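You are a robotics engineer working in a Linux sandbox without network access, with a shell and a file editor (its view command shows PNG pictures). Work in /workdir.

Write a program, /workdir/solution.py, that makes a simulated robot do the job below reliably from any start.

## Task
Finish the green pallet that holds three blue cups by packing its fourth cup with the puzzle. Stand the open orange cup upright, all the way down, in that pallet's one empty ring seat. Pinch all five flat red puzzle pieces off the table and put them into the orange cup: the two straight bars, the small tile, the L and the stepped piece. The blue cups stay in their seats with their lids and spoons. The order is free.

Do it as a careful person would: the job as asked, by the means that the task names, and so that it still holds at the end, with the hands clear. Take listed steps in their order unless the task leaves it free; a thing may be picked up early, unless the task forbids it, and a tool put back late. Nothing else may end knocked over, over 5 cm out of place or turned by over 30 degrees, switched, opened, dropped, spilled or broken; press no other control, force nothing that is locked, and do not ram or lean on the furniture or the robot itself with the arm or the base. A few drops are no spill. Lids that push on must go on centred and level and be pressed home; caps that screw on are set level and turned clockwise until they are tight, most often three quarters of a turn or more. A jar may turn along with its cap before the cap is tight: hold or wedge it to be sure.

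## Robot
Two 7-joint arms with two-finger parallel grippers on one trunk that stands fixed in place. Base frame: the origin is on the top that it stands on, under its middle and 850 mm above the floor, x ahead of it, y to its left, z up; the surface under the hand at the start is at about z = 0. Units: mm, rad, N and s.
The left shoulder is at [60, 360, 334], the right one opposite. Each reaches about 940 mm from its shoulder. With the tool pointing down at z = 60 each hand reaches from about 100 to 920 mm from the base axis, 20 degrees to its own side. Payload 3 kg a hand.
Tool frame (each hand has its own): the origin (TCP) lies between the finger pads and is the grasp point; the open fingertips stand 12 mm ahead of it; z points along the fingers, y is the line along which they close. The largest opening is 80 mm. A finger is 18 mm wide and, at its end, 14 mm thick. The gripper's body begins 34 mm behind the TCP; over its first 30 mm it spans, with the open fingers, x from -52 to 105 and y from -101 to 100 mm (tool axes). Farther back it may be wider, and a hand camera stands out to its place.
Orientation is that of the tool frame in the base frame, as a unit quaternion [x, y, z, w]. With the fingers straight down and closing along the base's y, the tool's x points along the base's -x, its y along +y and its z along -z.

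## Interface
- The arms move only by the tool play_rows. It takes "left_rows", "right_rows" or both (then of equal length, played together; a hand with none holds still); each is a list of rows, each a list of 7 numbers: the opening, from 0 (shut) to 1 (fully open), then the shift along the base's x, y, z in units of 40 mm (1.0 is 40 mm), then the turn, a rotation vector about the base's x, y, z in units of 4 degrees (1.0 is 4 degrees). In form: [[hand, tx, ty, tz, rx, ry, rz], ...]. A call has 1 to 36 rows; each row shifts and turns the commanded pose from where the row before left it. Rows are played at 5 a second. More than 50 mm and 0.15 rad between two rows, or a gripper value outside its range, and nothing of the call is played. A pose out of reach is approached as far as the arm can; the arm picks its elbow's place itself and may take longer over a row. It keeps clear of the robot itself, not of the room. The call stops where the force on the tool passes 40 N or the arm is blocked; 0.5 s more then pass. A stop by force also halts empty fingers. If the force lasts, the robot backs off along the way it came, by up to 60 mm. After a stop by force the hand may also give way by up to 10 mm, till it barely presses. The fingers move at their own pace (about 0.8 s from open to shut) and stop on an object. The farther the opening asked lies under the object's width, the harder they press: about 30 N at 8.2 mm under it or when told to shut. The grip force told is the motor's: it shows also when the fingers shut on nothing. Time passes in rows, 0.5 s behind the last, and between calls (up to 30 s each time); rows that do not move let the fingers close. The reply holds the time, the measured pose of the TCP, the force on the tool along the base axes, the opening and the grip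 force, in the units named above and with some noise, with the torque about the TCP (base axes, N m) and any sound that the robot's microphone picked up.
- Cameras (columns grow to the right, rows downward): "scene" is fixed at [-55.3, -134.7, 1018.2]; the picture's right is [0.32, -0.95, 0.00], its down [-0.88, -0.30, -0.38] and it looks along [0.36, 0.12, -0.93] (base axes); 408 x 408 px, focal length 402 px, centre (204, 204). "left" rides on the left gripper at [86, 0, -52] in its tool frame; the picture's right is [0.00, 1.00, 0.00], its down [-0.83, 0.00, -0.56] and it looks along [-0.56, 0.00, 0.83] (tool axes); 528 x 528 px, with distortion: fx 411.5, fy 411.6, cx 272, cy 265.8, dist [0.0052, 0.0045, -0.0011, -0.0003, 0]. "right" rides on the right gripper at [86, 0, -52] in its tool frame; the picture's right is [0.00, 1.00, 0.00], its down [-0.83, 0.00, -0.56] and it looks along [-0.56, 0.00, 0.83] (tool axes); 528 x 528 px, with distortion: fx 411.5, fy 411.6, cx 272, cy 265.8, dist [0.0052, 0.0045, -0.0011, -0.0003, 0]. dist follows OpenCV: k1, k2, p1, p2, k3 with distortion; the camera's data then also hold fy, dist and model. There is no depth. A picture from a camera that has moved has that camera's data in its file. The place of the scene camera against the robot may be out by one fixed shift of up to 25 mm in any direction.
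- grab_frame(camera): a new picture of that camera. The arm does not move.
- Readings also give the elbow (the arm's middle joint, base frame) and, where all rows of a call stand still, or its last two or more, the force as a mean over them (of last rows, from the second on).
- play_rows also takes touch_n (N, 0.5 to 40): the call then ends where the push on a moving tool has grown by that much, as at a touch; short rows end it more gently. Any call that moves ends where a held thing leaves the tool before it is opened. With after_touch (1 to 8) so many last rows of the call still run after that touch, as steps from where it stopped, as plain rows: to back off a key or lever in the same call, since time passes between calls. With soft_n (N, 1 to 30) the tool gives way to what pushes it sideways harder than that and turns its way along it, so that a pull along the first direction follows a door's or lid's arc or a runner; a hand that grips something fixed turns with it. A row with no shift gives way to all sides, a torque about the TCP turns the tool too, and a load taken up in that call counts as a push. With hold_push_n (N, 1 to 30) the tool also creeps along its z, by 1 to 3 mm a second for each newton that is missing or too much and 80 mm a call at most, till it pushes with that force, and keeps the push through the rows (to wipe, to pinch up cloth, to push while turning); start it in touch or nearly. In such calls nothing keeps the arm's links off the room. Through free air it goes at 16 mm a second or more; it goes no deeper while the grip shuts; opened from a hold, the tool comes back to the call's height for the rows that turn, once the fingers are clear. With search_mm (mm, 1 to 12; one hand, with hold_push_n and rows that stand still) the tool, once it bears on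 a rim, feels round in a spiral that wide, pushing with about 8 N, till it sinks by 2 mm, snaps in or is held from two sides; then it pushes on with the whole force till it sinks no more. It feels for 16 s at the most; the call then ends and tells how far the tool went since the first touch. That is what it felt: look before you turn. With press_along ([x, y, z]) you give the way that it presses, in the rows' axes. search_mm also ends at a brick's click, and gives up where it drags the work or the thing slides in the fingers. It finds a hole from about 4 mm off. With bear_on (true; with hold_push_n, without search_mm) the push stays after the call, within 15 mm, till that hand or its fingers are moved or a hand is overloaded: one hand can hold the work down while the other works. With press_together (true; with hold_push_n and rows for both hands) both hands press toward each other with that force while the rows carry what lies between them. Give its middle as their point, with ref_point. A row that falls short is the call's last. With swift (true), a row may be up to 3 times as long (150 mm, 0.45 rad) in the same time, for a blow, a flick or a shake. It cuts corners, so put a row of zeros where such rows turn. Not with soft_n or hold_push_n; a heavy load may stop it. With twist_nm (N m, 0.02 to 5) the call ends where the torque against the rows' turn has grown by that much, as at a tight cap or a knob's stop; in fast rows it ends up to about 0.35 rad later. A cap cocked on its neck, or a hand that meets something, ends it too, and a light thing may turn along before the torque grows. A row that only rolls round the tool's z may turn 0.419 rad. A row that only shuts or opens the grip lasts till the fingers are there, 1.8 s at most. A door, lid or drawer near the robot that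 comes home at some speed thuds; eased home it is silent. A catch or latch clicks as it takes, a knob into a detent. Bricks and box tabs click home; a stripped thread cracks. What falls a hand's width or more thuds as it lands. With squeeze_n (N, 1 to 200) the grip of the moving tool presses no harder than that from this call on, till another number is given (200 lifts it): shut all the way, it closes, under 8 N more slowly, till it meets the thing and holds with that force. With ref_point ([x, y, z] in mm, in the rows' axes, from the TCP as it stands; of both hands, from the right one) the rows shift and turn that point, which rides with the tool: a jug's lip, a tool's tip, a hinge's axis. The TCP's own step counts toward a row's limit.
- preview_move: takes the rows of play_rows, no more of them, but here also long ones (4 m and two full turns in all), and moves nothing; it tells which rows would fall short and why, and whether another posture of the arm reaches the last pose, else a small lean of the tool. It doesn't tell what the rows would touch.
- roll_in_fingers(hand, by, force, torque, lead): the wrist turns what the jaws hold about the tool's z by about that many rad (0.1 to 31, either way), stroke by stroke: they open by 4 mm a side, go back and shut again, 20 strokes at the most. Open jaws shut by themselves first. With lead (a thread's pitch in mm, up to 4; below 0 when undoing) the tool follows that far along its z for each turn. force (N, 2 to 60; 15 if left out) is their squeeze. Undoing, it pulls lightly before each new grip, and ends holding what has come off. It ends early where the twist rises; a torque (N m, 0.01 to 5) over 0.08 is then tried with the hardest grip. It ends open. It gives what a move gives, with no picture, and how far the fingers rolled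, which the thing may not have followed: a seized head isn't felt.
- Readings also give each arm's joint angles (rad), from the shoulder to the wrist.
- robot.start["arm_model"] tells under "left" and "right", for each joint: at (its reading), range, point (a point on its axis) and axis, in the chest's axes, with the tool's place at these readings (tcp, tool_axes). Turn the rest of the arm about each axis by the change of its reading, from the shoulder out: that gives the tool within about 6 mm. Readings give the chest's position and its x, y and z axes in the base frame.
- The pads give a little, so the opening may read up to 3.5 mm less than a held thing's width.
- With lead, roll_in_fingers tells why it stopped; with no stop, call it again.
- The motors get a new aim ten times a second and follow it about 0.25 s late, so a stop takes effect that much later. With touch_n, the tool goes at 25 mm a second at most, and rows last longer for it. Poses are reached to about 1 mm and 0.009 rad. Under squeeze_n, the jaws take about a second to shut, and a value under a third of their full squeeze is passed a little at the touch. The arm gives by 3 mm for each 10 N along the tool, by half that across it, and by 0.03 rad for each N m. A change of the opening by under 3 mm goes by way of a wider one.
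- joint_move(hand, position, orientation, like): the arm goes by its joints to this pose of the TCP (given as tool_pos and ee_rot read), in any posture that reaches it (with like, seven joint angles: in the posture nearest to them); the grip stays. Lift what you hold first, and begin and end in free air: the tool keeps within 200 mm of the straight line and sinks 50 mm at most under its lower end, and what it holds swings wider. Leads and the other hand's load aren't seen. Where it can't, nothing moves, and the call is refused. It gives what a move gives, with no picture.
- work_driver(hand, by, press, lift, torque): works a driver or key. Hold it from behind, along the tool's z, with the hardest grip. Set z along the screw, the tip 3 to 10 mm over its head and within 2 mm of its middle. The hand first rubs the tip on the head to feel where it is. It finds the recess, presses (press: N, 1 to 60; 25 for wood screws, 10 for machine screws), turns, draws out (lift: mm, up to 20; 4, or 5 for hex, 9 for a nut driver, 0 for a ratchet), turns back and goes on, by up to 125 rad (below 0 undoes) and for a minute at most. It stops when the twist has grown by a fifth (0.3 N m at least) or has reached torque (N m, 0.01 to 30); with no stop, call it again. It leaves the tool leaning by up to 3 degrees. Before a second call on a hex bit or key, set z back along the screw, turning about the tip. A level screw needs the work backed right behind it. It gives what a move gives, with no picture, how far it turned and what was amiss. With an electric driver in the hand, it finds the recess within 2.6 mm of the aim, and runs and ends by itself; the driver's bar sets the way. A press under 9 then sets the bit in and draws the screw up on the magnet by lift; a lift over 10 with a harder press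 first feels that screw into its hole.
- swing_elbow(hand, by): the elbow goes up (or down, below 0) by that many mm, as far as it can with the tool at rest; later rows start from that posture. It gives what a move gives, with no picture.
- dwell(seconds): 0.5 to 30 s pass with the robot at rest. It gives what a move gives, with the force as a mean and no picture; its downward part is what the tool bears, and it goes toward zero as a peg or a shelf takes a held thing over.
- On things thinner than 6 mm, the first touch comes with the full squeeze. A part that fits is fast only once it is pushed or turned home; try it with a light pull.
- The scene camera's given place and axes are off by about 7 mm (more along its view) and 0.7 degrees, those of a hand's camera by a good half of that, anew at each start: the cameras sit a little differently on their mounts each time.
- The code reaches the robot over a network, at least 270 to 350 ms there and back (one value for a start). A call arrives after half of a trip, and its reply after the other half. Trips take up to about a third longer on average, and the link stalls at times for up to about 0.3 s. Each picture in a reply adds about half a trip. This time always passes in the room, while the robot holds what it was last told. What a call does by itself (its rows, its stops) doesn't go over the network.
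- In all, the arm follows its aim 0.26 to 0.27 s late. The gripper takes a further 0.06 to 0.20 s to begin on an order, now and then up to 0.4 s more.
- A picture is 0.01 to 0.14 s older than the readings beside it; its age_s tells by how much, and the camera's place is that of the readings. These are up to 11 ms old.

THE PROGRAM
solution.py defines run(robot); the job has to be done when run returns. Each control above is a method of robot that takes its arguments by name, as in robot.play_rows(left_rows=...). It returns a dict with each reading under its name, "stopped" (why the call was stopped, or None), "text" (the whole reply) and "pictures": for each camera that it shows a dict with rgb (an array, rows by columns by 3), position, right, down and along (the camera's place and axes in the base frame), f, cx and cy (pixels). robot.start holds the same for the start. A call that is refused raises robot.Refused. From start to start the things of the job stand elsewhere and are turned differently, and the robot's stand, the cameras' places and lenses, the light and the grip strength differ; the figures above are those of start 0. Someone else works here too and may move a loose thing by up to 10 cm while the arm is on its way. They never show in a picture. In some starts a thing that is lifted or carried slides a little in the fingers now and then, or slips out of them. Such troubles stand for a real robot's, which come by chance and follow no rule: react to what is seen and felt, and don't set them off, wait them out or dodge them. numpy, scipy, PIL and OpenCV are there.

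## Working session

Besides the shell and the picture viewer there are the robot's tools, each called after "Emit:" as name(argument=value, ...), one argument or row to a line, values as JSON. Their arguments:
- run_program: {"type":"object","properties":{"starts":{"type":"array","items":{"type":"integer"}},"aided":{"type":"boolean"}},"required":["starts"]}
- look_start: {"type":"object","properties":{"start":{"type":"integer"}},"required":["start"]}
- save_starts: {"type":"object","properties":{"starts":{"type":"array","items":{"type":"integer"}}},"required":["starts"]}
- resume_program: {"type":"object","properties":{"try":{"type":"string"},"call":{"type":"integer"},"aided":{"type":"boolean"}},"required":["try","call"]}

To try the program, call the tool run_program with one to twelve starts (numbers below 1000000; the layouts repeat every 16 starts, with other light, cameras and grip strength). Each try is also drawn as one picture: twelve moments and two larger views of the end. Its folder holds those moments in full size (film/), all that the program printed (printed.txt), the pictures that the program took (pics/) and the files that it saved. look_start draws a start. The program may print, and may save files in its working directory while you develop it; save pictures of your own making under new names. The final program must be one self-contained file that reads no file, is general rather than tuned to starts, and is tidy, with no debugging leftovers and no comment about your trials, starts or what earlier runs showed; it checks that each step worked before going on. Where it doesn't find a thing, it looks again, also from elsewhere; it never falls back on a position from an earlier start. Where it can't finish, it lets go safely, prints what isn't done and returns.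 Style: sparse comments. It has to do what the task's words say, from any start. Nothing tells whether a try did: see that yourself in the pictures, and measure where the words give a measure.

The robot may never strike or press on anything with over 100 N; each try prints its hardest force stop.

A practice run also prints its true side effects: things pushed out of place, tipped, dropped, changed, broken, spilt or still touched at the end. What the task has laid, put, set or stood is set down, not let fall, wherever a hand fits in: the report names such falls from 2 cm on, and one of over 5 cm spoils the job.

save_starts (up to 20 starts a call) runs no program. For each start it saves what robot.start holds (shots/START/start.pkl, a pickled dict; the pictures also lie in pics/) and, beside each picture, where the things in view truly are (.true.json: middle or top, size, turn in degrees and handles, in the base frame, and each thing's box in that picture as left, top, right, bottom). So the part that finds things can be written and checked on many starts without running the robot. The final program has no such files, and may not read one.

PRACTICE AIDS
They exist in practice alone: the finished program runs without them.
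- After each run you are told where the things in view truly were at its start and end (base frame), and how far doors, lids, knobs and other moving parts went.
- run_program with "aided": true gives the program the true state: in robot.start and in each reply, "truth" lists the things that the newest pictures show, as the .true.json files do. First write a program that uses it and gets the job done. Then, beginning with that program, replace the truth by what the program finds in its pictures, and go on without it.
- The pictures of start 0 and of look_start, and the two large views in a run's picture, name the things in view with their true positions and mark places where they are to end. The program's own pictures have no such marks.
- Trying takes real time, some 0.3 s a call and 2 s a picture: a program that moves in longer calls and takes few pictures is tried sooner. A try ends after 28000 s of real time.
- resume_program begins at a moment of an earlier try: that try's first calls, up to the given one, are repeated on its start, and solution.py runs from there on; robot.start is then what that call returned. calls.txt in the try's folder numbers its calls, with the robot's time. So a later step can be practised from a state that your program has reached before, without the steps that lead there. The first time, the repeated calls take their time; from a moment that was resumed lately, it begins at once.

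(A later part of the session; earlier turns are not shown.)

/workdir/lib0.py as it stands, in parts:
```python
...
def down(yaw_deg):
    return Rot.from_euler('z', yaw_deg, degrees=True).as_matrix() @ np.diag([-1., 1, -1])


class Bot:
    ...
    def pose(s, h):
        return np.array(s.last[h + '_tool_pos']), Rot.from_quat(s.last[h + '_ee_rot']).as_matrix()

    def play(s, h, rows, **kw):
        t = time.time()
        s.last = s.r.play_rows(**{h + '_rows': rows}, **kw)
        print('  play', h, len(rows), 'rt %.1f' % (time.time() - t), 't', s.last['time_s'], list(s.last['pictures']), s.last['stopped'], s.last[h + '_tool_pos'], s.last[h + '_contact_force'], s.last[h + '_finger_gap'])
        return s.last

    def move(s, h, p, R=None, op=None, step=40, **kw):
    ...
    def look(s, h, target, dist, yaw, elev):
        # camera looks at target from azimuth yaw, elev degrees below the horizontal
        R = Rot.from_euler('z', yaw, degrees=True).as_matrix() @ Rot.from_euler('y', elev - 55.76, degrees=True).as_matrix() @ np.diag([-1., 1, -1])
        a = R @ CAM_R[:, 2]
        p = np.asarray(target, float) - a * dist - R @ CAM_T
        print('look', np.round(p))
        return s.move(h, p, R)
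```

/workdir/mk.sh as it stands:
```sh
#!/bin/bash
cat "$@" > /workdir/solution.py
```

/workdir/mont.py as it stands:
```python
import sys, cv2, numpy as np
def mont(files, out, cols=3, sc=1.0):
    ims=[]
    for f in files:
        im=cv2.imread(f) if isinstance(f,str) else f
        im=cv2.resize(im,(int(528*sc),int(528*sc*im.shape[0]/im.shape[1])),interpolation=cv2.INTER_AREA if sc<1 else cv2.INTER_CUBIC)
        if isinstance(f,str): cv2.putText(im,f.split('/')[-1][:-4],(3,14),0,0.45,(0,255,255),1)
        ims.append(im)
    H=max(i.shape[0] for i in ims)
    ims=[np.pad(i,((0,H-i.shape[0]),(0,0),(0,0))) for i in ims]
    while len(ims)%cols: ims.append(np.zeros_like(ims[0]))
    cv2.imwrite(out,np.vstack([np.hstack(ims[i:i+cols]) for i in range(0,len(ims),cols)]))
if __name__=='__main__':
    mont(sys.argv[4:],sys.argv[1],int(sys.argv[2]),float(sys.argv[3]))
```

View /workdir/tmp/m.png

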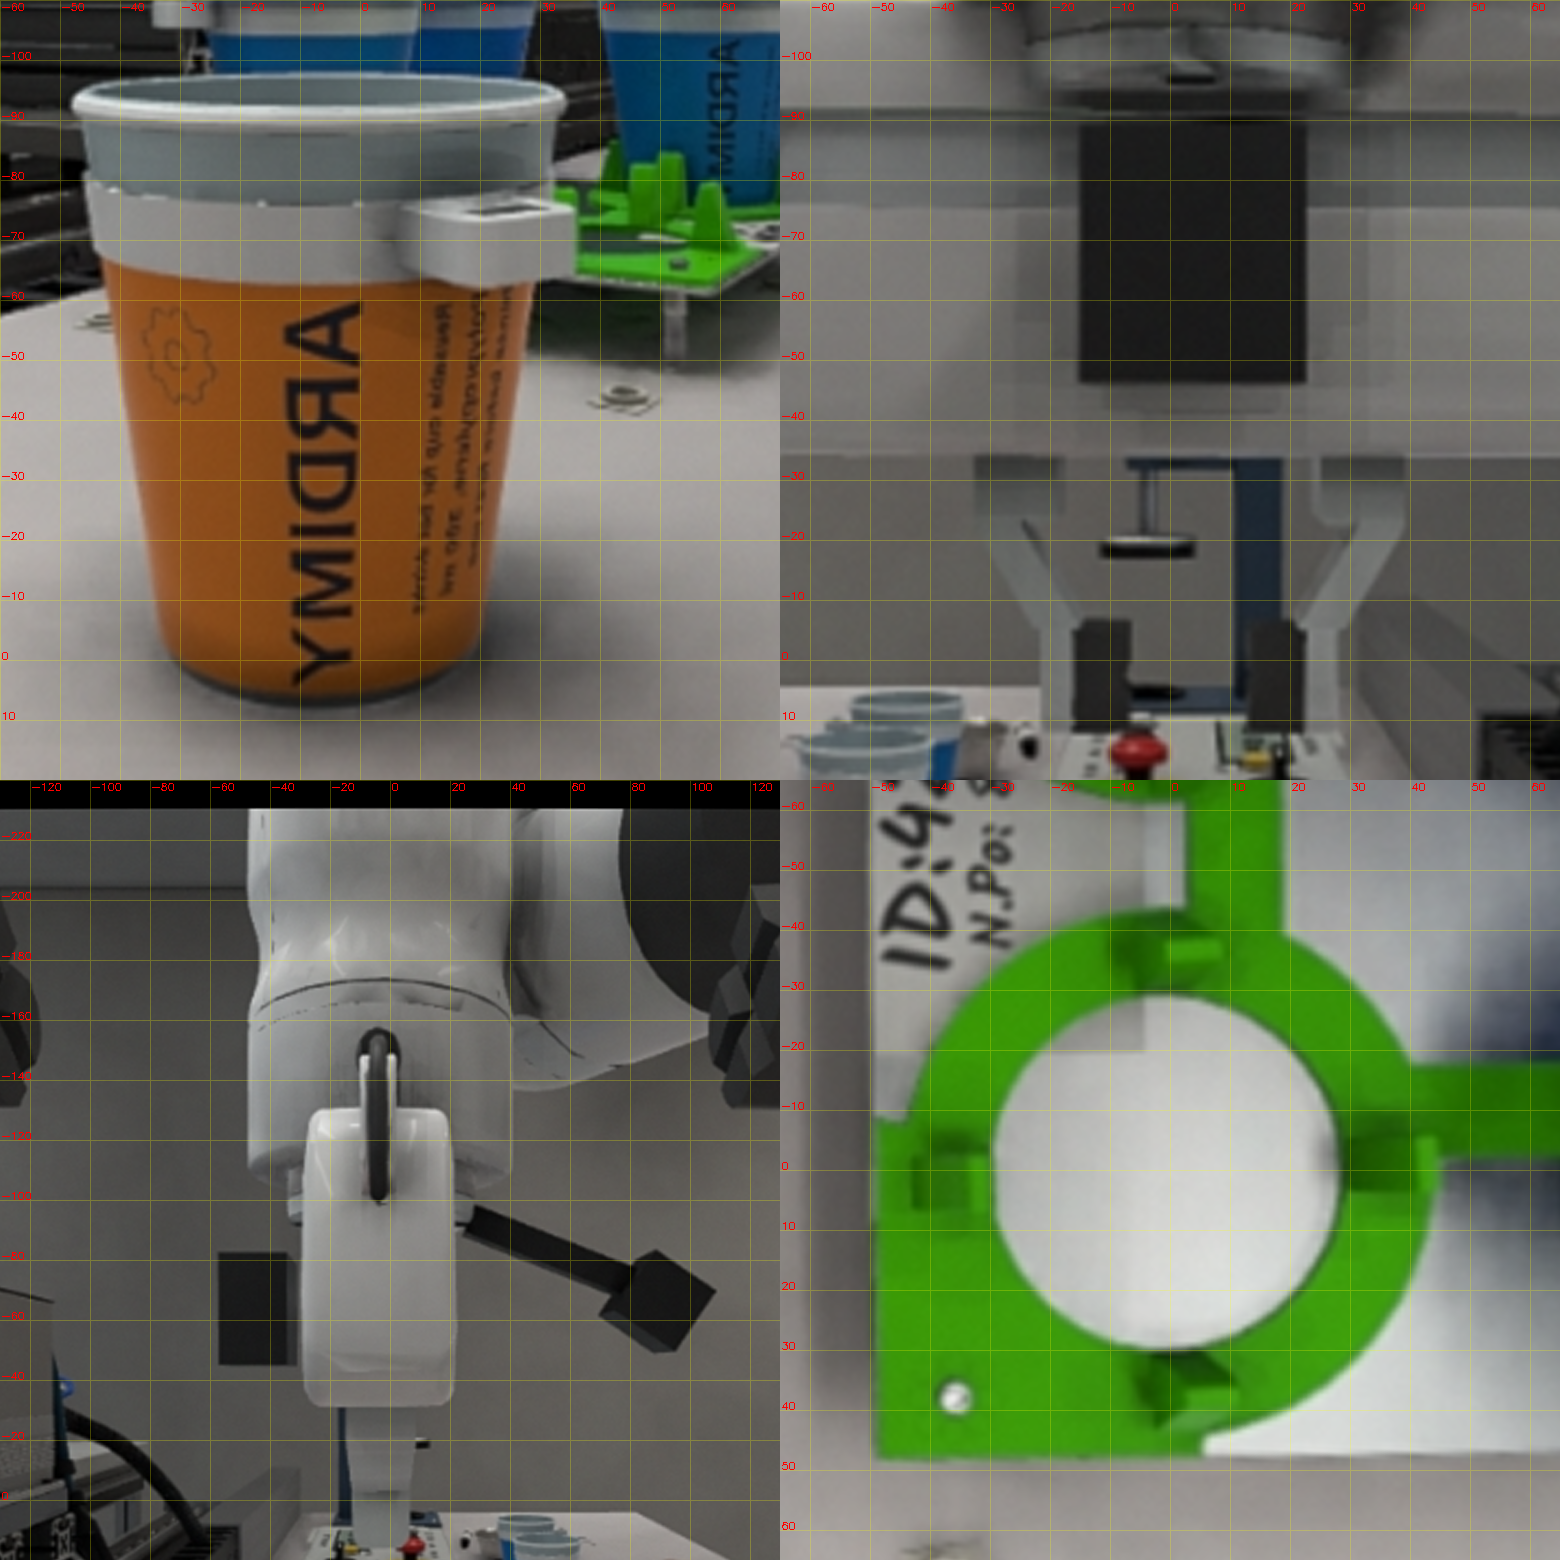

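```bash
cd /workdir; cat > e2.py <<'EOF'

def run(robot):
    b = Bot(robot)
    cup = np.array([418.5, -2])
    seat = np.array([453, 234])
    def hold(h, op=None, n=1, **kw):
        if op is not None: b.open[h] = op
        r = b.play(h, [[b.open[h], 0, 0, 0, 0, 0, 0]] * n, **kw)
        print('    grip', r[h + '_gripper_force'], r[h + '_torque'])
    b.move('left', [400, 300, 350], down(0))
    h = 'right'
    for (x, y, yaw, w, zr) in [(409, -185, 133 - 180, 17, 75), (577, -353, 100 - 180, 24, 82), (386, -420, -36, 17, 130)]:
        b.move(h, [x, y, 150], down(yaw), op=(w + 16) / 80)
        b.move(h, [x, y, 24], down(yaw))
        hold(h)
        robot.grab_frame(camera=h)
        b.move(h, [x, y, 8], down(yaw), step=4, touch_n=3)
        print(b.last['text'])
        p, R = b.pose(h)
        b.move(h, [x, y, p[2] + 1], down(yaw))
        hold(h, 0.0)
        hold(h, 0.0)
        b.move(h, [x, y, 150], down(yaw))
        robot.grab_frame(camera=h)
        b.move(h, [*cup, 150], down(45))
        b.move(h, [*cup, 130], down(45))
        robot.grab_frame(camera=h)
        b.move(h, [*cup, zr], down(45), step=5, touch_n=2)
        robot.grab_frame(camera=h)
        hold(h, (w + 4) / 80)
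        print(b.last['text'])
        hold(h)
        robot.grab_frame(camera=h)
        b.move(h, [*cup, 160], down(45))
        robot.grab_frame(camera=h)
    b.move(h, [400, -300, 300], down(0))
    h = 'left'
    a = np.radians(135)
    off = 39.5 * np.array([np.cos(a), np.sin(a)])
    R = down(45)
    b.move(h, [*(cup + off), 150], R, op=0.35)
    robot.grab_frame(camera=h)
    b.move(h, [*(cup + off), 91], R, step=8, touch_n=3)
    robot.grab_frame(camera=h)
    hold(h, 0.0, squeeze_n=20)
    hold(h, 0.0)
    robot.grab_frame(camera=h)
    b.move(h, [*(cup + off), 160], R, step=15)
    hold(h, 0.0, 3)
    robot.grab_frame(camera=h)
    r = robot.grab_frame(camera='scene')
    print([t for t in r['truth'] if t['name']=='cup'] if isinstance(r['truth'],list) else r['truth'])
EOF
./mk.sh lib0.py e2.py
```

```text
(no output)
```

Emit:
run_program(
  starts=[2],
  aided=true,
)

```text
start 2: the program ran to its end; ended at 105 s after 73 calls; force stops 1, the hardest at 40 N; side effects: cup is still touched; picture: runs/007_start2/film.png
truly, at the start (base frame, mm): cup middle [411.0, -6.0, 48.0], turned -152.0 degrees; loaded pallet front right seat top [453.0, 234.0, 27.0], turned -90.0 degrees; L-shaped puzzle piece middle [376.0, -303.0, 3.0], turned 3.0 degrees; stepped puzzle piece middle [203.0, -235.0, 3.0], turned -72.0 degrees; puzzle tile middle [577.0, -353.0, 3.0], turned 100.0 degrees; puzzle bar middle [409.0, -185.0, 3.0], turned 133.0 degrees; puzzle bar middle [386.0, -420.0, 3.0], turned -36.0 degrees; coffee spoon middle [596.0, 196.0, 92.0], turned -66.0 degrees; lid stopper middle [555.0, 224.0, 131.0], turned to 0.0 degrees (shut 0.0, open 80.0); suction tool middle [525.0, -558.0, 60.0], turned -152.0 degrees; cup lid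 middle [570.0, 237.0, 119.0], turned -54.0 degrees; cup middle [572.0, 228.0, 75.0], turned -54.0 degrees; cup pallet middle [250.0, -555.0, 25.0], turned -90.0 degrees; cup lid middle [450.0, 338.0, 119.0], turned 141.0 degrees
truly, at the end (base frame, mm): cup middle [404.0, 0.0, 109.0], turned -152.0 degrees; loaded pallet front right seat top [453.0, 234.0, 27.0], turned -90.0 degrees; L-shaped puzzle piece middle [376.0, -303.0, 3.0], turned 3.0 degrees; stepped puzzle piece middle [203.0, -235.0, 3.0], turned -72.0 degrees; puzzle tile middle [270.0, -86.0, 3.0], turned -90.0 degrees; lid stopper middle [555.0, 224.0, 131.0], turned to 0.0 degrees (shut 0.0, open 80.0); coffee spoon middle [596.0, 196.0, 92.0], turned -66.0 degrees; cup lid middle [570.0, 237.0, 119.0], turned -54.0 degrees; cup middle [572.0, 228.0, 75.0], turned -54.0 degrees; cup pallet middle [510.0, 288.0, 25.0], turned -90.0 degrees; cup middle [446.0, 346.0, 75.0], turned 141.0 degrees; coffee spoon middle [415.0, 371.0, 92.0], turned 129.0 degrees; lid stopper middle [578.0, 329.0, 131.0], turned to 0.0 degrees (shut 0.0, open 80.0); cup lid middle [565.0, 342.0, 119.0], turned 74.0 degrees; suction tool middle [525.0, -558.0, 60.0], turned -152.0 degrees; cup middle [569.0, 350.0, 75.0], turned 74.0 degrees
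truly, parts that move: lid stopper turns from 0 (shut) to 80 (open) degrees: 0 at the start, 0 to 0 on the way, 0 at the end; lid stopper turns from 0 (shut) to 80 (open) degrees: 0 at the start, 0 to 0 on the way, 0 at the end; lid stopper turns from 0 (shut) to 80 (open) degrees: 0 at the start, 0 to 0 on the way, 0 at the end
ight 11 rt 4.4 t 78.6 [] None [419.1, -2.2, 148.0] [0.1, 0.5, -1.3] 16.3
  play right 1 rt 2.2 t 79.7 [] None [417.4, -3.0, 129.5] [0.3, -0.5, -0.6] 16.3
  play right 1 rt 1.3 t 81.3 [] None [419.6, -1.8, 131.1] [-0.2, 0.9, -0.2] 16.3
  play right 1 rt 1.3 t 83.2 [] None [419.6, -1.9, 131.0] [-0.2, -0.9, -0.1] 21.4
    grip 0.1 [0.03, -0.01, 0.02]
time_s: 83.2
left_tool_pos: [400.1, 299.9, 350.2]
left_ee_rot: [0.0, 1.0, 0.0, 0.0]
left_contact_force: [0.4, -0.1, 0.5]
left_mean force: [0.09, 0.12, -0.11]
left_torque: [-0.01, -0.03, 0.04]
left_finger_gap: 80.1
left_gripper_force: 0.1
left_joint angles: [0.351, -0.665, -0.157, 2.637, -0.106, 1.166, 0.269]
left_elbow: [-61.3, 418.9, 633.3]
right_tool_pos: [419.6, -1.9, 131.0]
right_ee_rot: [-0.38, 0.925, 0.003, 0.0]
right_contact_force: [-0.2, -0.9, -0.1]
right_mean force: [-0.23, 0.11, -0.13]
right_torque: [0.03, -0.01, 0.02]
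right_finger_gap: 21.4
right_gripper_force: 0.1
right_joint angles: [-0.061, 0.332, 0.81, 2.36, -0.428, 0.592, 0.305]
right_elbow: [217.3, -309.7, 615.2]
right joints allow a turn about the tool's z of: [1.92, -4.363]
chest position: [0.1, -0.1, 334.2]
chest axes: [[1.0, 0.0, 0.0], [0.0, 1.0, 0.0], [0.0, 0.0, 1.0]]
heard: thud
stops so far: 1, the hardest at 40 N
  play right 1 rt 0.7 t 84.4 [] None [419.6, -1.9, 131.0] [0.3, 0.3, 0.6] 21.4
    grip 0.0 [0.01, -0.04, 0.02]
  play right 1 rt 0.8 t 86.1 [] None [418.6, -2.5, 159.5] [0.2, -0.2, -0.1] 21.4
  play right 9 rt 1.9 t 89.3 [] None [399.4, -300.1, 300.2] [-0.6, -0.2, 0.0] 21.4
  play left 9 rt 1.7 t 92.0 [] None [389.9, 27.0, 150.0] [0.9, -0.4, -1.0] 28.0
  play left 8 rt 2.2 t 96.0 [] None [391.2, 25.7, 91.4] [0.0, -0.8, -0.4] 28.0
  play left 1 rt 1.9 t 98.9 [] None [391.7, 25.2, 92.8] [0.9, -0.2, 3.1] 4.7
    grip 23.0 [-0.26, -0.21, -0.01]
  play left 1 rt 1.7 t 100.1 [] None [391.7, 25.3, 92.9] [1.2, -1.3, 2.9] 4.7
    grip 23.5 [-0.25, -0.22, -0.02]
  play left 5 rt 2.9 t 102.6 [] None [389.6, 26.2, 158.1] [0.4, 0.2, -0.2] 3.8
  play left 3 rt 1.7 t 104.1 [] None [389.7, 26.4, 157.8] [0.0, -0.3, -0.3] 3.8
    grip 19.0 [0.03, -0.01, 0.01]
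[{'name': 'cup', 'centre': [404.0, 0.0, 109.0], 'size': [99.0, 82.0, 95.0], 'yaw': -152.0, 'tilt': 9, 'foot_top_z': [54.0, 165.0]}, {'name': 'cup', 'centre': [572.0, 228.0, 75.0], 'size': [99.0, 82.0, 95.0], 'yaw': -54.0, 'tilt': 0, 'foot_top_z': [27.0, 123.0]}, {'name': 'cup', 'centre': [446.0, 346.0, 75.0], 'size': [99.0, 82.0, 95.0], 'yaw': 141.0, 'tilt': 0, 'foot_top_z': [27.0, 123.0]}]
```

```bash
cd /workdir; grep -E "play|grip |heard|stopped|touch" runs/007_start2/printed.txt | cut -c1-260 | head -60; f=($(ls runs/007_start2/pics/*.png | grep -v 000_)); python3 mont.py tmp/m.png 6 0.6 ${f[@]:0:24}
```

```text
  play left 9 rt 1.9 t 2.6 [] None [399.7, 300.7, 350.0] [-0.2, -0.1, -0.4] 80.1
  play right 7 rt 1.5 t 4.9 [] None [407.9, -184.6, 150.2] [-0.6, 0.4, 0.4] 33.3
  play right 4 rt 1.3 t 6.6 [] None [410.3, -185.2, 24.6] [0.0, -0.7, 0.6] 33.3
  play right 1 rt 1.3 t 7.7 [] None [410.2, -185.5, 24.7] [0.0, -0.7, -0.6] 33.3
    grip 0.1 [-0.05, 0.02, 0.02]
  play right 5 rt 1.5 t 10.4 [] stopped in row 5 (right hand): the force on the tool changed by as much as was asked; the commanded pose now lies on the row's line, as far along as the tool got [409.0, -185.1, 12.3] [-0.6, -0.7, 0.4] 33.3
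stopped in row 5 (right hand): the force on the tool changed by as much as was asked; the commanded pose now lies on the row's line, as far along as the tool got
  play right 1 rt 0.7 t 11.5 [] None [409.2, -185.5, 13.4] [0.3, -0.1, -0.3] 33.3
  play right 1 rt 1.1 t 12.9 [] None [409.0, -185.2, 13.3] [-0.5, 0.3, -0.2] 16.1
    grip 43.7 [-0.01, -0.01, -0.02]
  play right 1 rt 1.9 t 14.0 [] None [409.0, -185.2, 13.3] [-0.3, 0.5, -0.5] 16.1
    grip 44.0 [0.01, 0.01, -0.02]
  play right 4 rt 1.8 t 15.7 [] None [408.9, -185.0, 149.9] [0.3, -0.1, -0.5] 16.1
  play right 12 rt 3.2 t 19.6 [] None [418.5, -3.0, 149.6] [0.4, -0.2, -0.9] 16.1
  play right 1 rt 1.4 t 20.6 [] None [419.3, -2.2, 130.2] [-1.1, -0.6, -0.1] 16.1
  play right 12 rt 3.3 t 24.6 [] None [418.7, -1.2, 75.1] [-0.3, 0.3, -1.4] 16.1
  play right 1 rt 2.1 t 27.4 [] None [418.6, -1.2, 75.1] [-0.8, 0.2, 0.4] 21.1
    grip 0.1 [0.03, 0.04, 0.01]
  play right 1 rt 0.7 t 28.4 [] None [418.6, -1.2, 75.1] [0.6, 0.2, -0.7] 21.1
    grip 0.1 [-0.01, 0.02, 0.02]
  play right 3 rt 1.2 t 30.6 [] None [418.0, -2.2, 160.4] [-0.4, 0.4, 0.0] 21.1
  play right 16 rt 3.0 t 35.2 [] None [576.4, -353.4, 148.3] [-0.8, -0.7, 0.7] 40.2
  play right 4 rt 1.4 t 37.0 [] None [577.3, -353.6, 24.8] [0.0, -0.3, 0.0] 40.2
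  play right 1 rt 1.3 t 38.1 [] None [576.9, -353.4, 24.6] [0.2, 1.2, -0.5] 40.2
    grip 0.1 [0.01, -0.04, -0.03]
  play right 5 rt 1.6 t 40.7 [] stopped in row 5 (right hand): the force on the tool changed by as much as was asked; the commanded pose now lies on the row's line, as far along as the tool got [576.9, -352.1, 12.6] [0.4, 0.0, 1.0] 40.2
stopped in row 5 (right hand): the force on the tool changed by as much as was asked; the commanded pose now lies on the row's line, as far along as the tool got
  play right 1 rt 0.9 t 41.8 [] None [576.7, -353.2, 13.4] [-0.1, 0.2, -0.2] 40.2
  play right 1 rt 1.2 t 43.3 [] None [576.7, -353.2, 13.4] [-0.3, 0.8, 0.2] 22.8
    grip 43.9 [-0.04, 0.0, 0.0]
  play right 1 rt 1.6 t 44.4 [] None [576.7, -353.1, 13.4] [0.1, -0.1, -0.1] 22.8
    grip 44.1 [-0.05, 0.01, 0.0]
  play right 4 rt 1.7 t 46.1 [] None [576.2, -352.3, 150.8] [0.0, 0.1, 0.2] 22.8
  play right 16 rt 4.5 t 50.8 [] None [419.3, -1.8, 148.0] [-0.4, 0.1, 0.3] 22.8
  play right 1 rt 1.6 t 52.0 [] None [418.8, -2.5, 129.5] [0.3, 0.7, -0.3] 22.8
  play right 10 rt 3.2 t 55.4 [] None [418.4, -2.3, 82.2] [0.4, -0.2, 0.4] 22.8
  play right 1 rt 2.2 t 57.3 [] None [418.4, -2.3, 82.4] [0.5, 0.0, -0.9] 27.7
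    grip 0.1 [-0.02, 0.02, 0.02]
  play right 1 rt 1.4 t 58.4 [] None [418.4, -2.3, 82.4] [0.3, -0.8, -0.6] 27.7
    grip 0.1 [0.01, 0.0, 0.0]
  play right 2 rt 1.4 t 60.4 [] None [418.9, -1.4, 160.4] [-0.1, -0.2, 0.5] 27.7
  play right 11 rt 2.8 t 64.4 [] None [385.7, -421.5, 150.3] [0.3, 0.4, -0.5] 32.7
  play right 4 rt 2.0 t 66.2 [] None [385.4, -419.3, 24.1] [-0.7, 0.6, 0.9] 32.7
  play right 1 rt 1.1 t 67.3 [] None [385.7, -419.2, 24.5] [-0.5, -0.2, 0.1] 32.7
    grip 0.0 [-0.01, 0.01, -0.01]
  play right 5 rt 1.7 t 69.6 [] stopped in row 4 (right hand): the force on the tool passed its limit at 40 N (the readings are from after the stop); the commanded pose is now the measured one [386.3, -418.9, 16.6] [-0.1, -0.2, 0.7] 32.7
stopped in row 4 (right hand): the force on the tool passed its limit at 40 N (the readings are from after the stop); the commanded pose is now the measured one
  play right 1 rt 1.3 t 70.7 [] None [385.7, -420.0, 17.6] [-0.2, 0.2, -0.6] 32.7
  play right 1 rt 1.7 t 72.0 [] None [385.7, -419.9, 17.5] [-0.1, -0.4, 0.9] 16.3
    grip 44.5 [0.0, 0.0, -0.01]
  play right 1 rt 1.3 t 73.1 [] None [385.7, -419.9, 17.5] [0.1, -0.3, 0.1] 16.3
    grip 43.6 [0.03, -0.01, 0.02]
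  play right 4 rt 2.1 t 74.9 [] None [386.0, -419.3, 150.7] [-0.1, -1.2, 0.2] 16.3
  play right 11 rt 4.4 t 78.6 [] None [419.1, -2.2, 148.0] [0.1, 0.5, -1.3] 16.3
  play right 1 rt 2.2 t 79.7 [] None [417.4, -3.0, 129.5] [0.3, -0.5, -0.6] 16.3
  play right 1 rt 1.3 t 81.3 [] None [419.6, -1.8, 131.1] [-0.2, 0.9, -0.2] 16.3
  play right 1 rt 1.3 t 83.2 [] None [419.6, -1.9, 131.0] [-0.2, -0.9, -0.1] 21.4
    grip 0.1 [0.03, -0.01, 0.02]
heard: thud
  play right 1 rt 0.7 t 84.4 [] None [419.6, -1.9, 131.0] [0.3, 0.3, 0.6] 21.4
```

View /workdir/tmp/m.png

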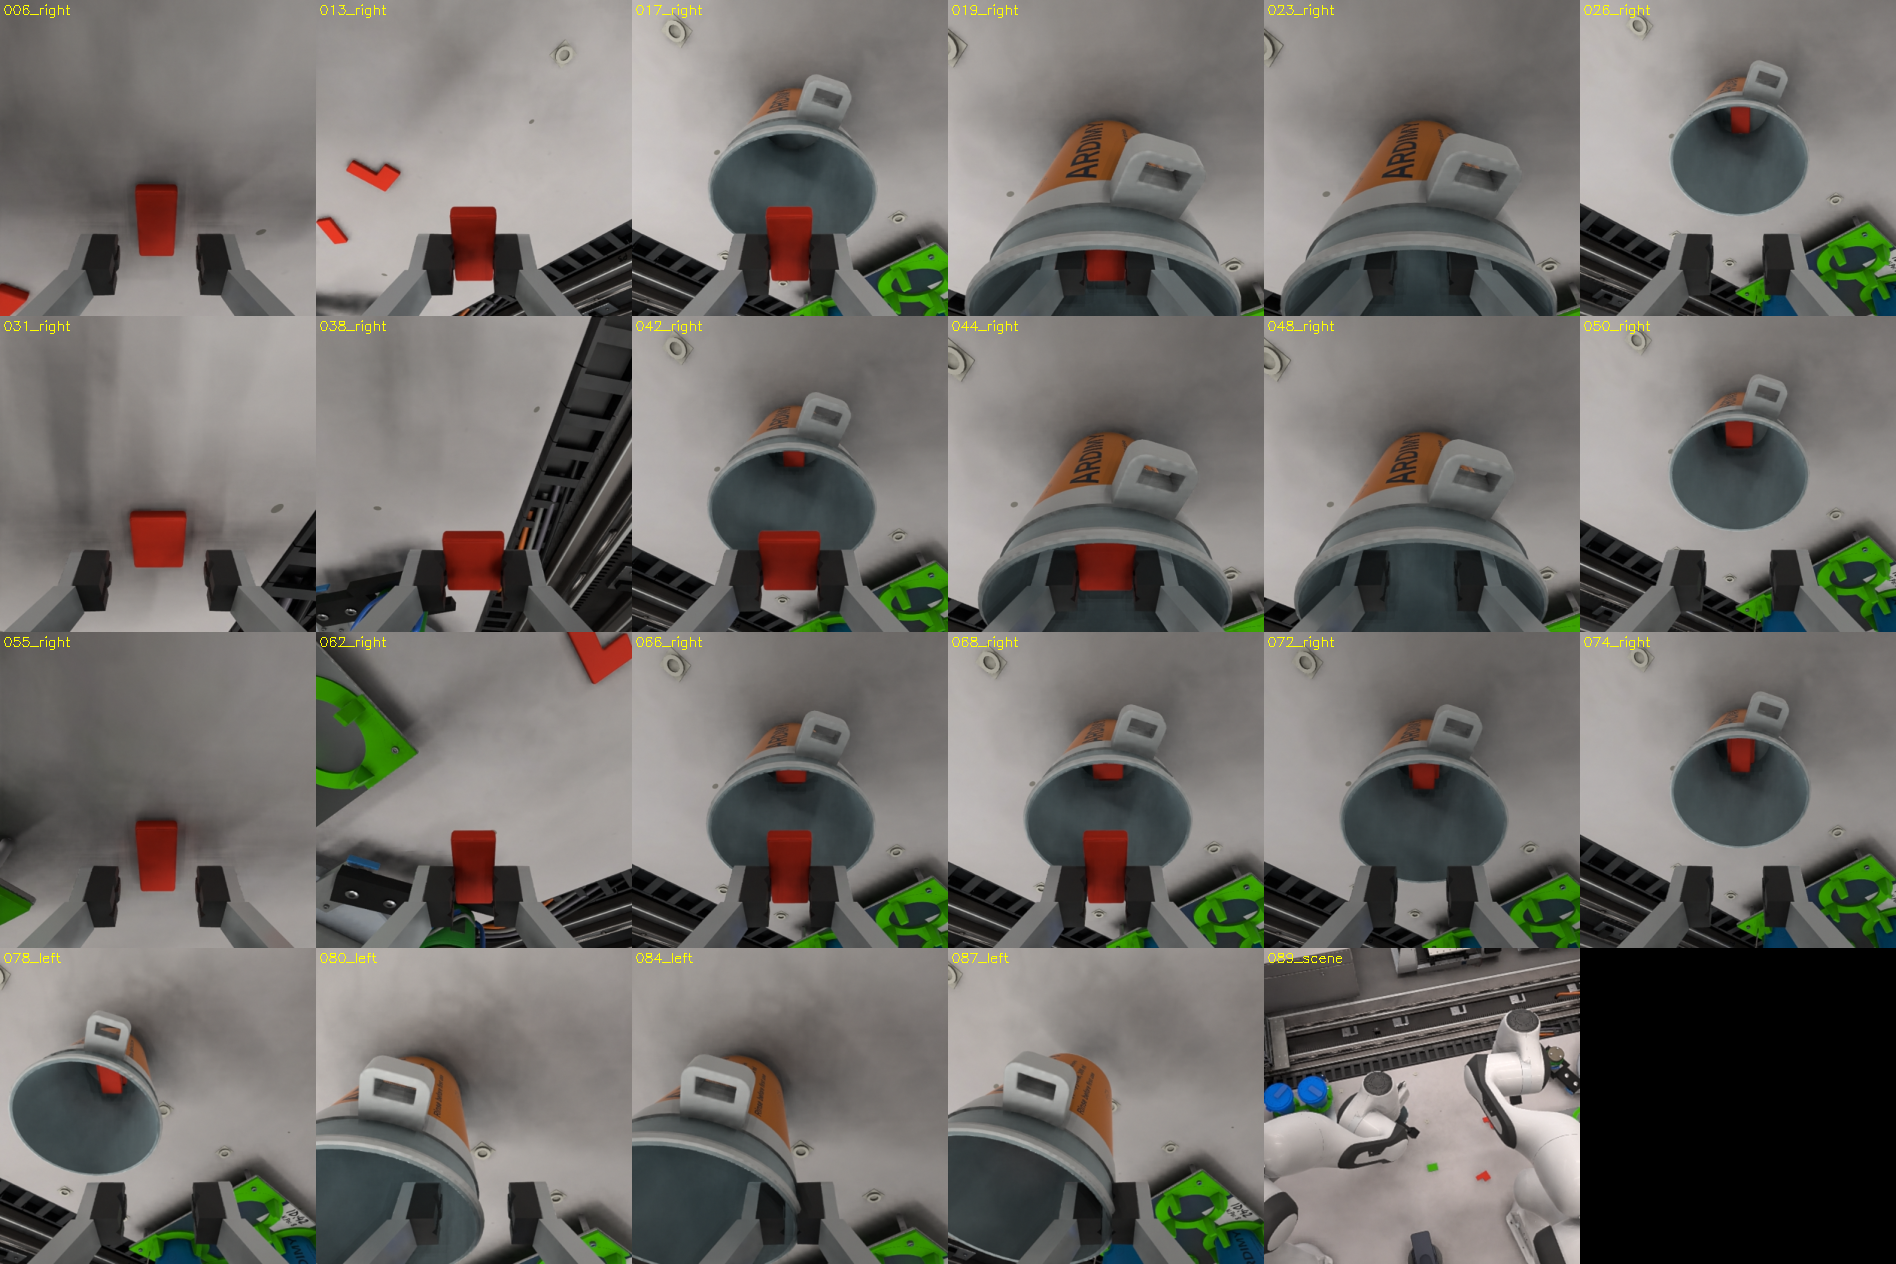

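View /workdir/runs/007_start2/film.png

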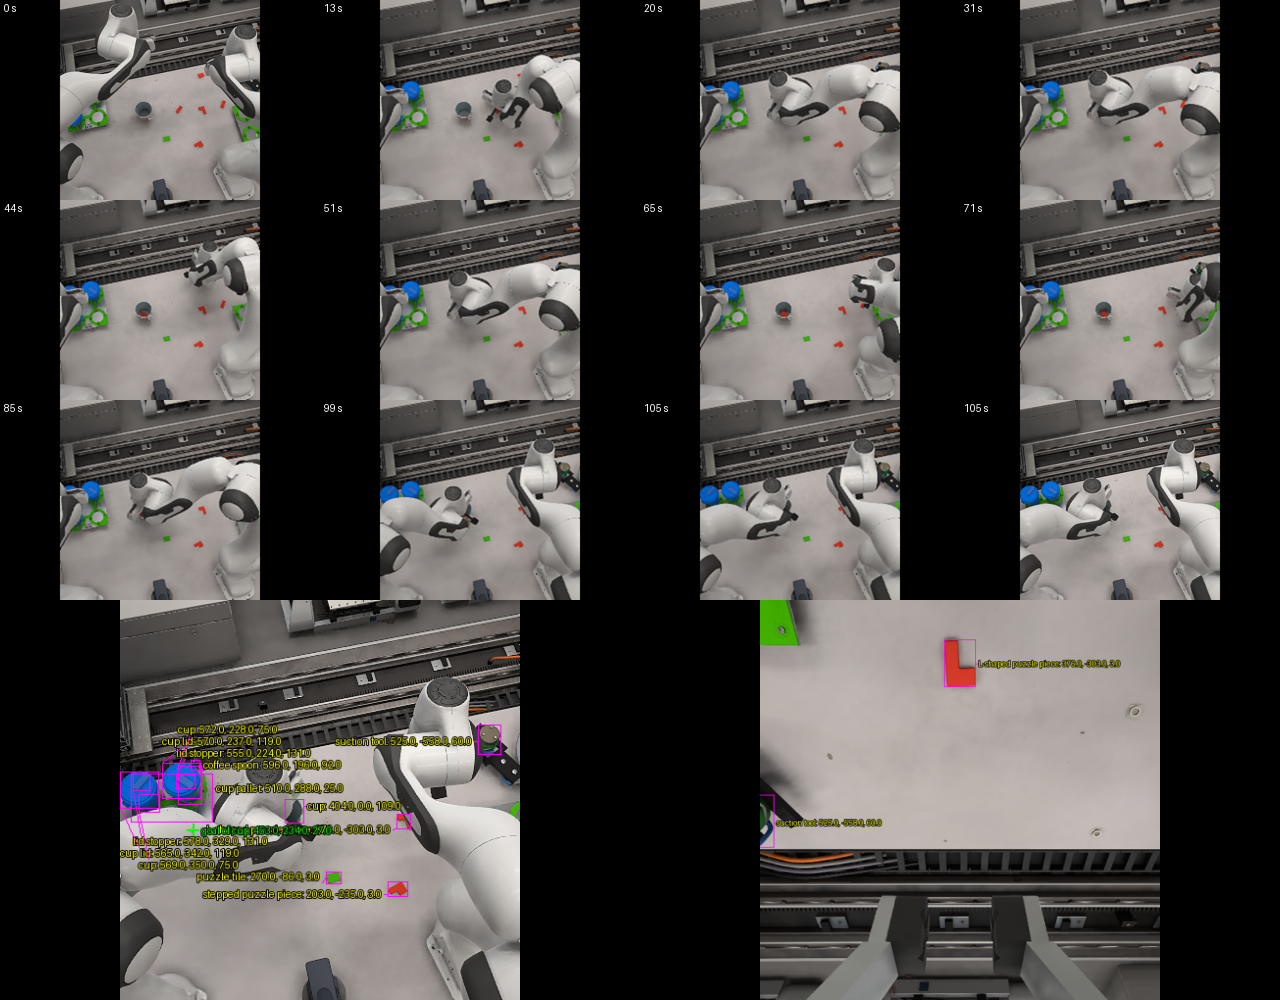

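```bash
cd /workdir; cat > e3.py <<'EOF'

def run(robot):
    b = Bot(robot)
    def L(h,*a):
        b.look(h,*a)
        b.play(h,[[b.open[h],0,0,0,0,0,0]])
        robot.grab_frame(camera=h)
    def pv(h, p, R):
        p0, R0 = b.pose(h)
        mid = np.array([p[0], p[1], 200.])
        w = np.degrees(Rot.from_matrix(R @ R0.T).as_rotvec()) / 4
        rows = [[1, *map(float, (mid - p0) / 40), *map(float, w)], [1, *map(float, (np.array(p) - mid) / 40), 0, 0, 0]]
        print('PV', h, p, np.round(np.degrees(np.arctan2(-R[1, 0], -R[0, 0]))), robot.preview_move(**{h + '_rows': rows})['text'])
    b.move('left', [300, 330, 450], down(0))
    h = 'right'
    L(h, [400, -300, 0], 520, 0, 80)
    L(h, [400, -300, 0], 450, 60, 70)
    L(h, [420, -330, 0], 400, 120, 70)
    L(h, [420, -330, 0], 350, 30, 60)
    L(h, [450, -400, 0], 400, -50, 60)
    L(h, [500, -620, 50], 400, -20, 75)
    L(h, [500, -700, 50], 520, -20, 80)
    L(h, [450, -750, 100], 560, -60, 50)
    L(h, [450, -700, 50], 380, -90, 60)
    L(h, [500, -620, 50], 330, -110, 50)
    L(h, [500, -620, 50], 330, -90, 25)
    L(h, [500, -620, 50], 330, -40, 30)
    L(h, [620, -620, 0], 300, -10, 55)
    L(h, [660, -600, 0], 330, -60, 55)
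    L(h, [690, -500, 0], 330, -90, 35)
    L(h, [250, -600, 30], 400, -70, 80)
    b.move(h, [400, -300, 300], down(0))
    for p in ([198, -333, 13], [110, -195, 13], [203, -235, 13], [186, -181, 13], [244, -458, 13]):
        for yaw in (0, 90, 170):
            pv(h, p, down(yaw))
    b.move(h, [300, -520, 450], down(-30))
    h = 'left'
    L(h, [550, 350, 50], 560, 0, 60)
    L(h, [600, 500, 100], 560, 40, 45)
    L(h, [450, 100, 30], 450, -40, 80)
    b.move(h, [400, 0, 350], down(-70))
    L(h, [60, -100, 100], 450, -160, 45)
    b.move(h, [350, -100, 300], down(-90))
    for p in ([198, -333, 13], [110, -195, 13], [203, -235, 13]):
        for yaw in (0, -90, -180):
            pv(h, p, down(yaw))
    robot.grab_frame(camera='scene')
EOF
./mk.sh lib0.py e3.py
```

```text
(no output)
```

Emit:
run_program(
  starts=[15,11],
  aided=true,
)

```text
start 15: the program ran to its end; ended at 107 s after 90 calls; force stops 0; side effects: none; picture: runs/008_start15/film.png
truly, at the start (base frame, mm): cup middle [280.0, -95.0, 48.0], turned -159.0 degrees; loaded pallet front right seat top [453.0, 71.0, 27.0], turned -90.0 degrees; L-shaped puzzle piece middle [409.0, -346.0, 3.0], turned 63.0 degrees; stepped puzzle piece middle [430.0, -719.0, 41.0], turned 166.0 degrees; puzzle tile middle [594.0, -556.0, 3.0], turned 57.0 degrees; puzzle bar middle [576.0, -265.0, 3.0], turned -92.0 degrees; puzzle bar middle [470.0, -307.0, 3.0], turned 24.0 degrees; lid stopper middle [555.0, 60.0, 131.0], turned to 0.0 degrees (shut 0.0, open 80.0); coffee spoon middle [596.0, 33.0, 92.0], turned -66.0 degrees; cup lid middle [570.0, 74.0, 119.0], turned -54.0 degrees; cup middle [572.0, 65.0, 75.0], turned -54.0 degrees; cup lid middle [565.0, 179.0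, 119.0], turned 74.0 degrees; cup lid middle [451.0, 175.0, 119.0], turned 141.0 degrees; lid stopper middle [459.0, 194.0, 131.0], turned to 0.0 degrees (shut 0.0, open 80.0); cup middle [569.0, 186.0, 75.0], turned 74.0 degrees; suction tool middle [524.0, -608.0, 60.0], turned -152.0 degrees
truly, at the end (base frame, mm): cup middle [280.0, -95.0, 48.0], turned -159.0 degrees; loaded pallet front right seat top [453.0, 71.0, 27.0], turned -90.0 degrees; L-shaped puzzle piece middle [409.0, -346.0, 3.0], turned 63.0 degrees; stepped puzzle piece middle [430.0, -719.0, 41.0], turned 166.0 degrees; puzzle tile middle [594.0, -556.0, 3.0], turned 57.0 degrees; puzzle bar middle [576.0, -265.0, 3.0], turned -92.0 degrees; puzzle bar middle [470.0, -307.0, 3.0], turned 24.0 degrees; lid stopper middle [555.0, 60.0, 131.0], turned to 0.0 degrees (shut 0.0, open 80.0); cup lid middle [570.0, 74.0, 119.0], turned -54.0 degrees; coffee spoon middle [596.0, 33.0, 92.0], turned -66.0 degrees; puzzle tile middle [270.0, -248.0, 3.0], turned -90.0 degrees; cup lid middle [451.0, 175.0, 119.0], turned 141.0 degrees; lid stopper middle [459.0, 194.0, 131.0], turned to 0.0 degrees (shut 0.0, open 80.0); cup middle [572.0, 65.0, 75.0], turned -54.0 degrees; coffee spoon middle [415.0, 208.0, 92.0], turned 129.0 degrees; cup middle [446.0, 183.0, 75.0], turned 141.0 degrees
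truly, parts that move: lid stopper turns from 0 (shut) to 80 (open) degrees: 0 at the start, 0 to 0 on the way, 0 at the end; lid stopper turns from 0 (shut) to 80 (open) degrees: 0 at the start, 0 to 0 on the way, 0 at the end; lid stopper turns from 0 (shut) to 80 (open) degrees: 0 at the start, 0 to 0 on the way, 0 at the end; left print bed slides from 0 (shut) to 200 (open) mm: 0 at the start, 0 to 0 on the way, 0 at the end; lid stopper turns from 0 (shut) to 80 (open) degrees: 0 at the start, 0 to 0 on the way, 0 at the end
1.]
  play left 6 rt 1.6 t 86.5 [] None [369.7, 307.1, 461.1] [-0.7, 0.2, -0.1] 79.8
  play left 1 rt 0.8 t 87.6 [] None [369.5, 307.0, 461.0] [-0.6, -0.1, -0.7] 79.8
look [434. 114. 390.]
  play left 11 rt 2.2 t 91.4 [] None [434.3, 114.5, 391.0] [0.2, 0.2, 0.1] 79.8
  play left 1 rt 1.0 t 92.5 [] None [434.3, 114.8, 391.3] [0.9, 0.0, -0.2] 79.8
  play left 5 rt 1.7 t 95.0 [] None [398.9, -1.4, 352.2] [0.2, 0.3, 0.7] 79.8
look [270. -23. 383.]
  play left 12 rt 2.7 t 98.2 [] None [270.4, -23.4, 380.7] [-0.7, -0.5, 0.9] 79.8
  play left 1 rt 1.5 t 99.4 [] None [270.3, -23.0, 380.9] [-0.2, 0.2, 0.3] 79.8
  play left 9 rt 2.5 t 102.8 [] None [351.6, -99.1, 298.5] [1.2, -0.5, 0.0] 79.8
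PV left [198, -333, 13] -0.0 left hand would fall short: row 1, 2 (row 1: the arm would meet the other arm; short by 142.0 mm and 0.75 rad; no clear posture reaches the last pose from here)
PV left [198, -333, 13] -90.0 left hand would fall short: row 1, 2 (row 1: the arm would meet the other arm; short by 106.0 mm and 0.0 rad; no clear posture reaches the last pose from here)
PV left [198, -333, 13] -180.0 left hand would fall short: row 1, 2 (row 1: the arm would meet the other arm; short by 86.0 mm and 0.454 rad; no clear posture reaches the last pose from here; it does with the tool turned by [-0.367, 0.367, 0.0] rad about the base axes)
PV left [110, -195, 13] -0.0 left hand would fall short: row 1, 2 (row 1: the arm would meet the other arm; short by 134.0 mm and 0.75 rad; no clear posture reaches the last pose from here; it does with the tool turned by [-0.524, 0.0, 0.0] rad about the base axes)
PV left [110, -195, 13] -90.0 left hand would fall short: row 1, 2 (row 1: the arm would meet the other arm; short by 104.0 mm and 0.0 rad; another posture of the arm reaches the last pose)
PV left [110, -195, 13] -180.0 left hand would fall short: row 1, 2 (row 1: the arm would meet the other arm; short by 59.0 mm and 0.332 rad; no clear posture reaches the last pose from here; it does with the tool turned by [-0.524, 0.0, 0.0] rad about the base axes)
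PV left [203, -235, 13] -0.0 left hand would fall short: row 1, 2 (row 1: the arm would meet the other arm; short by 57.0 mm and 0.384 rad; another posture of the arm reaches the last pose)
PV left [203, -235, 13] -90.0 every row is in reach
PV left [203, -235, 13] -180.0 left hand would fall short: row 1, 2 (row 1: the arm would meet the other arm; short by 25.0 mm and 0.175 rad; another posture of the arm reaches the last pose)

start 11: the program ran to its end; ended at 99 s after 90 calls; force stops 0; side effects: none; picture: runs/008_start11/film.png
truly, at the start (base frame, mm): cup middle [342.0, -169.0, 48.0], turned 88.0 degrees; loaded pallet front right seat top [453.0, 121.0, 27.0], turned -90.0 degrees; L-shaped puzzle piece middle [509.0, -158.0, 3.0], turned 4.0 degrees; stepped puzzle piece middle [664.0, -660.0, -5.0], turned -86.0 degrees; puzzle tile middle [255.0, -285.0, 3.0], turned -101.0 degrees; puzzle bar middle [420.0, -249.0, 3.0], turned -49.0 degrees; puzzle bar middle [556.0, -374.0, 3.0], turned 124.0 degrees; lid stopper middle [555.0, 111.0, 131.0], turned to 0.0 degrees (shut 0.0, open 80.0); coffee spoon middle [596.0, 83.0, 92.0], turned -66.0 degrees; cup lid middle [570.0, 124.0, 119.0], turned -54.0 degrees; cup middle [572.0, 115.0, 75.0], turned -54.0 degrees; cup lid middle [565.0, 229.0, 119.0], turned 74.0 degrees; cup pallet middle [510.0, 175.0, 25.0], turned -90.0 degrees; cup middle [569.0, 237.0, 75.0], turned 74.0 degrees; coffee spoon middle [580.0, 275.0, 92.0], turned 62.0 degrees; suction tool middle [525.0, -558.0, 60.0], turned -152.0 degrees
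truly, at the end (base frame, mm): cup middle [342.0, -169.0, 48.0], turned 88.0 degrees; loaded pallet front right seat top [453.0, 121.0, 27.0], turned -90.0 degrees; L-shaped puzzle piece middle [509.0, -158.0, 3.0], turned 4.0 degrees; stepped puzzle piece middle [664.0, -660.0, -5.0], turned -86.0 degrees; puzzle tile middle [255.0, -285.0, 3.0], turned -101.0 degrees; puzzle bar middle [420.0, -249.0, 3.0], turned -49.0 degrees; puzzle bar middle [556.0, -374.0, 3.0], turned 124.0 degrees; puzzle tile middle [270.0, -198.0, 3.0], turned -90.0 degrees; lid stopper middle [555.0, 111.0, 131.0], turned to 0.0 degrees (shut 0.0, open 80.0); coffee spoon middle [596.0, 83.0, 92.0], turned -66.0 degrees; cup lid middle [570.0, 124.0, 119.0], turned -54.0 degrees; cup middle [572.0, 115.0, 75.0], turned -54.0 degrees; cup lid middle [450.0, 225.0, 119.0], turned 141.0 degrees; lid stopper middle [459.0, 244.0, 131.0], turned to 0.0 degrees (shut 0.0, open 80.0); coffee spoon middle [415.0, 258.0, 92.0], turned 129.0 degrees; cup middle [446.0, 233.0, 75.0], turned 141.0 degrees
truly, parts that move: lid stopper turns from 0 (shut) to 80 (open) degrees: 0 at the start, 0 to 0 on the way, 0 at the end; left print bed slides from 0 (shut) to 200 (open) mm: 0 at the start, 0 to 0 on the way, 0 at the end; lid stopper turns from 0 (shut) to 80 (open) degrees: 0 at the start, 0 to 0 on the way, 0 at the end; lid stopper turns from 0 (shut) to 80 (open) degrees: 0 at the start, 0 to 0 on the way, 0 at the end; lid stopper turns from 0 (shut) to 80 (open) degrees: 0 at the start, 0 to 0 on the way, 0 at the end
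.]
  play left 6 rt 1.5 t 81.0 [] None [368.4, 306.5, 461.0] [0.0, -0.2, -0.6] 80.3
  play left 1 rt 0.9 t 82.0 [] None [368.1, 306.2, 461.1] [-0.4, 0.5, 0.0] 80.3
look [434. 114. 390.]
  play left 11 rt 3.0 t 85.6 [] None [434.4, 113.6, 390.0] [0.4, 0.5, 0.8] 80.3
  play left 1 rt 1.4 t 86.6 [] None [434.5, 114.0, 390.2] [-0.3, -0.1, 0.5] 80.3
  play left 5 rt 1.7 t 88.9 [] None [399.7, 0.9, 350.5] [0.3, -0.6, -0.4] 80.3
look [270. -23. 383.]
  play left 12 rt 2.2 t 92.1 [] None [269.8, -24.1, 382.9] [-0.2, -0.1, 0.2] 80.3
  play left 1 rt 1.5 t 93.1 [] None [270.1, -24.0, 382.7] [0.1, -0.1, 0.2] 80.3
  play left 9 rt 2.7 t 96.1 [] None [351.2, -99.1, 300.7] [0.2, 0.7, 0.3] 80.3
PV left [198, -333, 13] -0.0 left hand would fall short: row 1, 2 (row 1: the arm would meet the other arm; short by 140.0 mm and 0.733 rad; no clear posture reaches the last pose from here)
PV left [198, -333, 13] -90.0 left hand would fall short: row 1, 2 (row 1: the arm would meet the other arm; short by 108.0 mm and 0.0 rad; no clear posture reaches the last pose from here)
PV left [198, -333, 13] -180.0 left hand would fall short: row 1, 2 (row 1: the arm would meet the other arm; short by 86.0 mm and 0.454 rad; no clear posture reaches the last pose from here; it does with the tool turned by [-0.367, 0.367, 0.0] rad about the base axes)
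PV left [110, -195, 13] -0.0 left hand would fall short: row 1, 2 (row 1: the arm would meet the other arm; short by 133.0 mm and 0.75 rad; no clear posture reaches the last pose from here; it does with the tool turned by [-0.524, 0.0, 0.0] rad about the base axes)
PV left [110, -195, 13] -90.0 left hand would fall short: row 1, 2 (row 1: the arm would meet the other arm; short by 103.0 mm and 0.0 rad; another posture of the arm reaches the last pose)
PV left [110, -195, 13] -180.0 left hand would fall short: row 1, 2 (row 1: the arm would meet the other arm; short by 57.0 mm and 0.314 rad; no clear posture reaches the last pose from here; it does with the tool turned by [-0.367, 0.367, 0.0] rad about the base axes)
PV left [203, -235, 13] -0.0 left hand would fall short: row 1, 2 (row 1: the arm would meet the other arm; short by 57.0 mm and 0.384 rad; another posture of the arm reaches the last pose)
PV left [203, -235, 13] -90.0 every row is in reach
PV left [203, -235, 13] -180.0 left hand would fall short: row 1, 2 (row 1: the arm would meet the other arm; short by 25.0 mm and 0.175 rad; another posture of the arm reaches the last pose)
```

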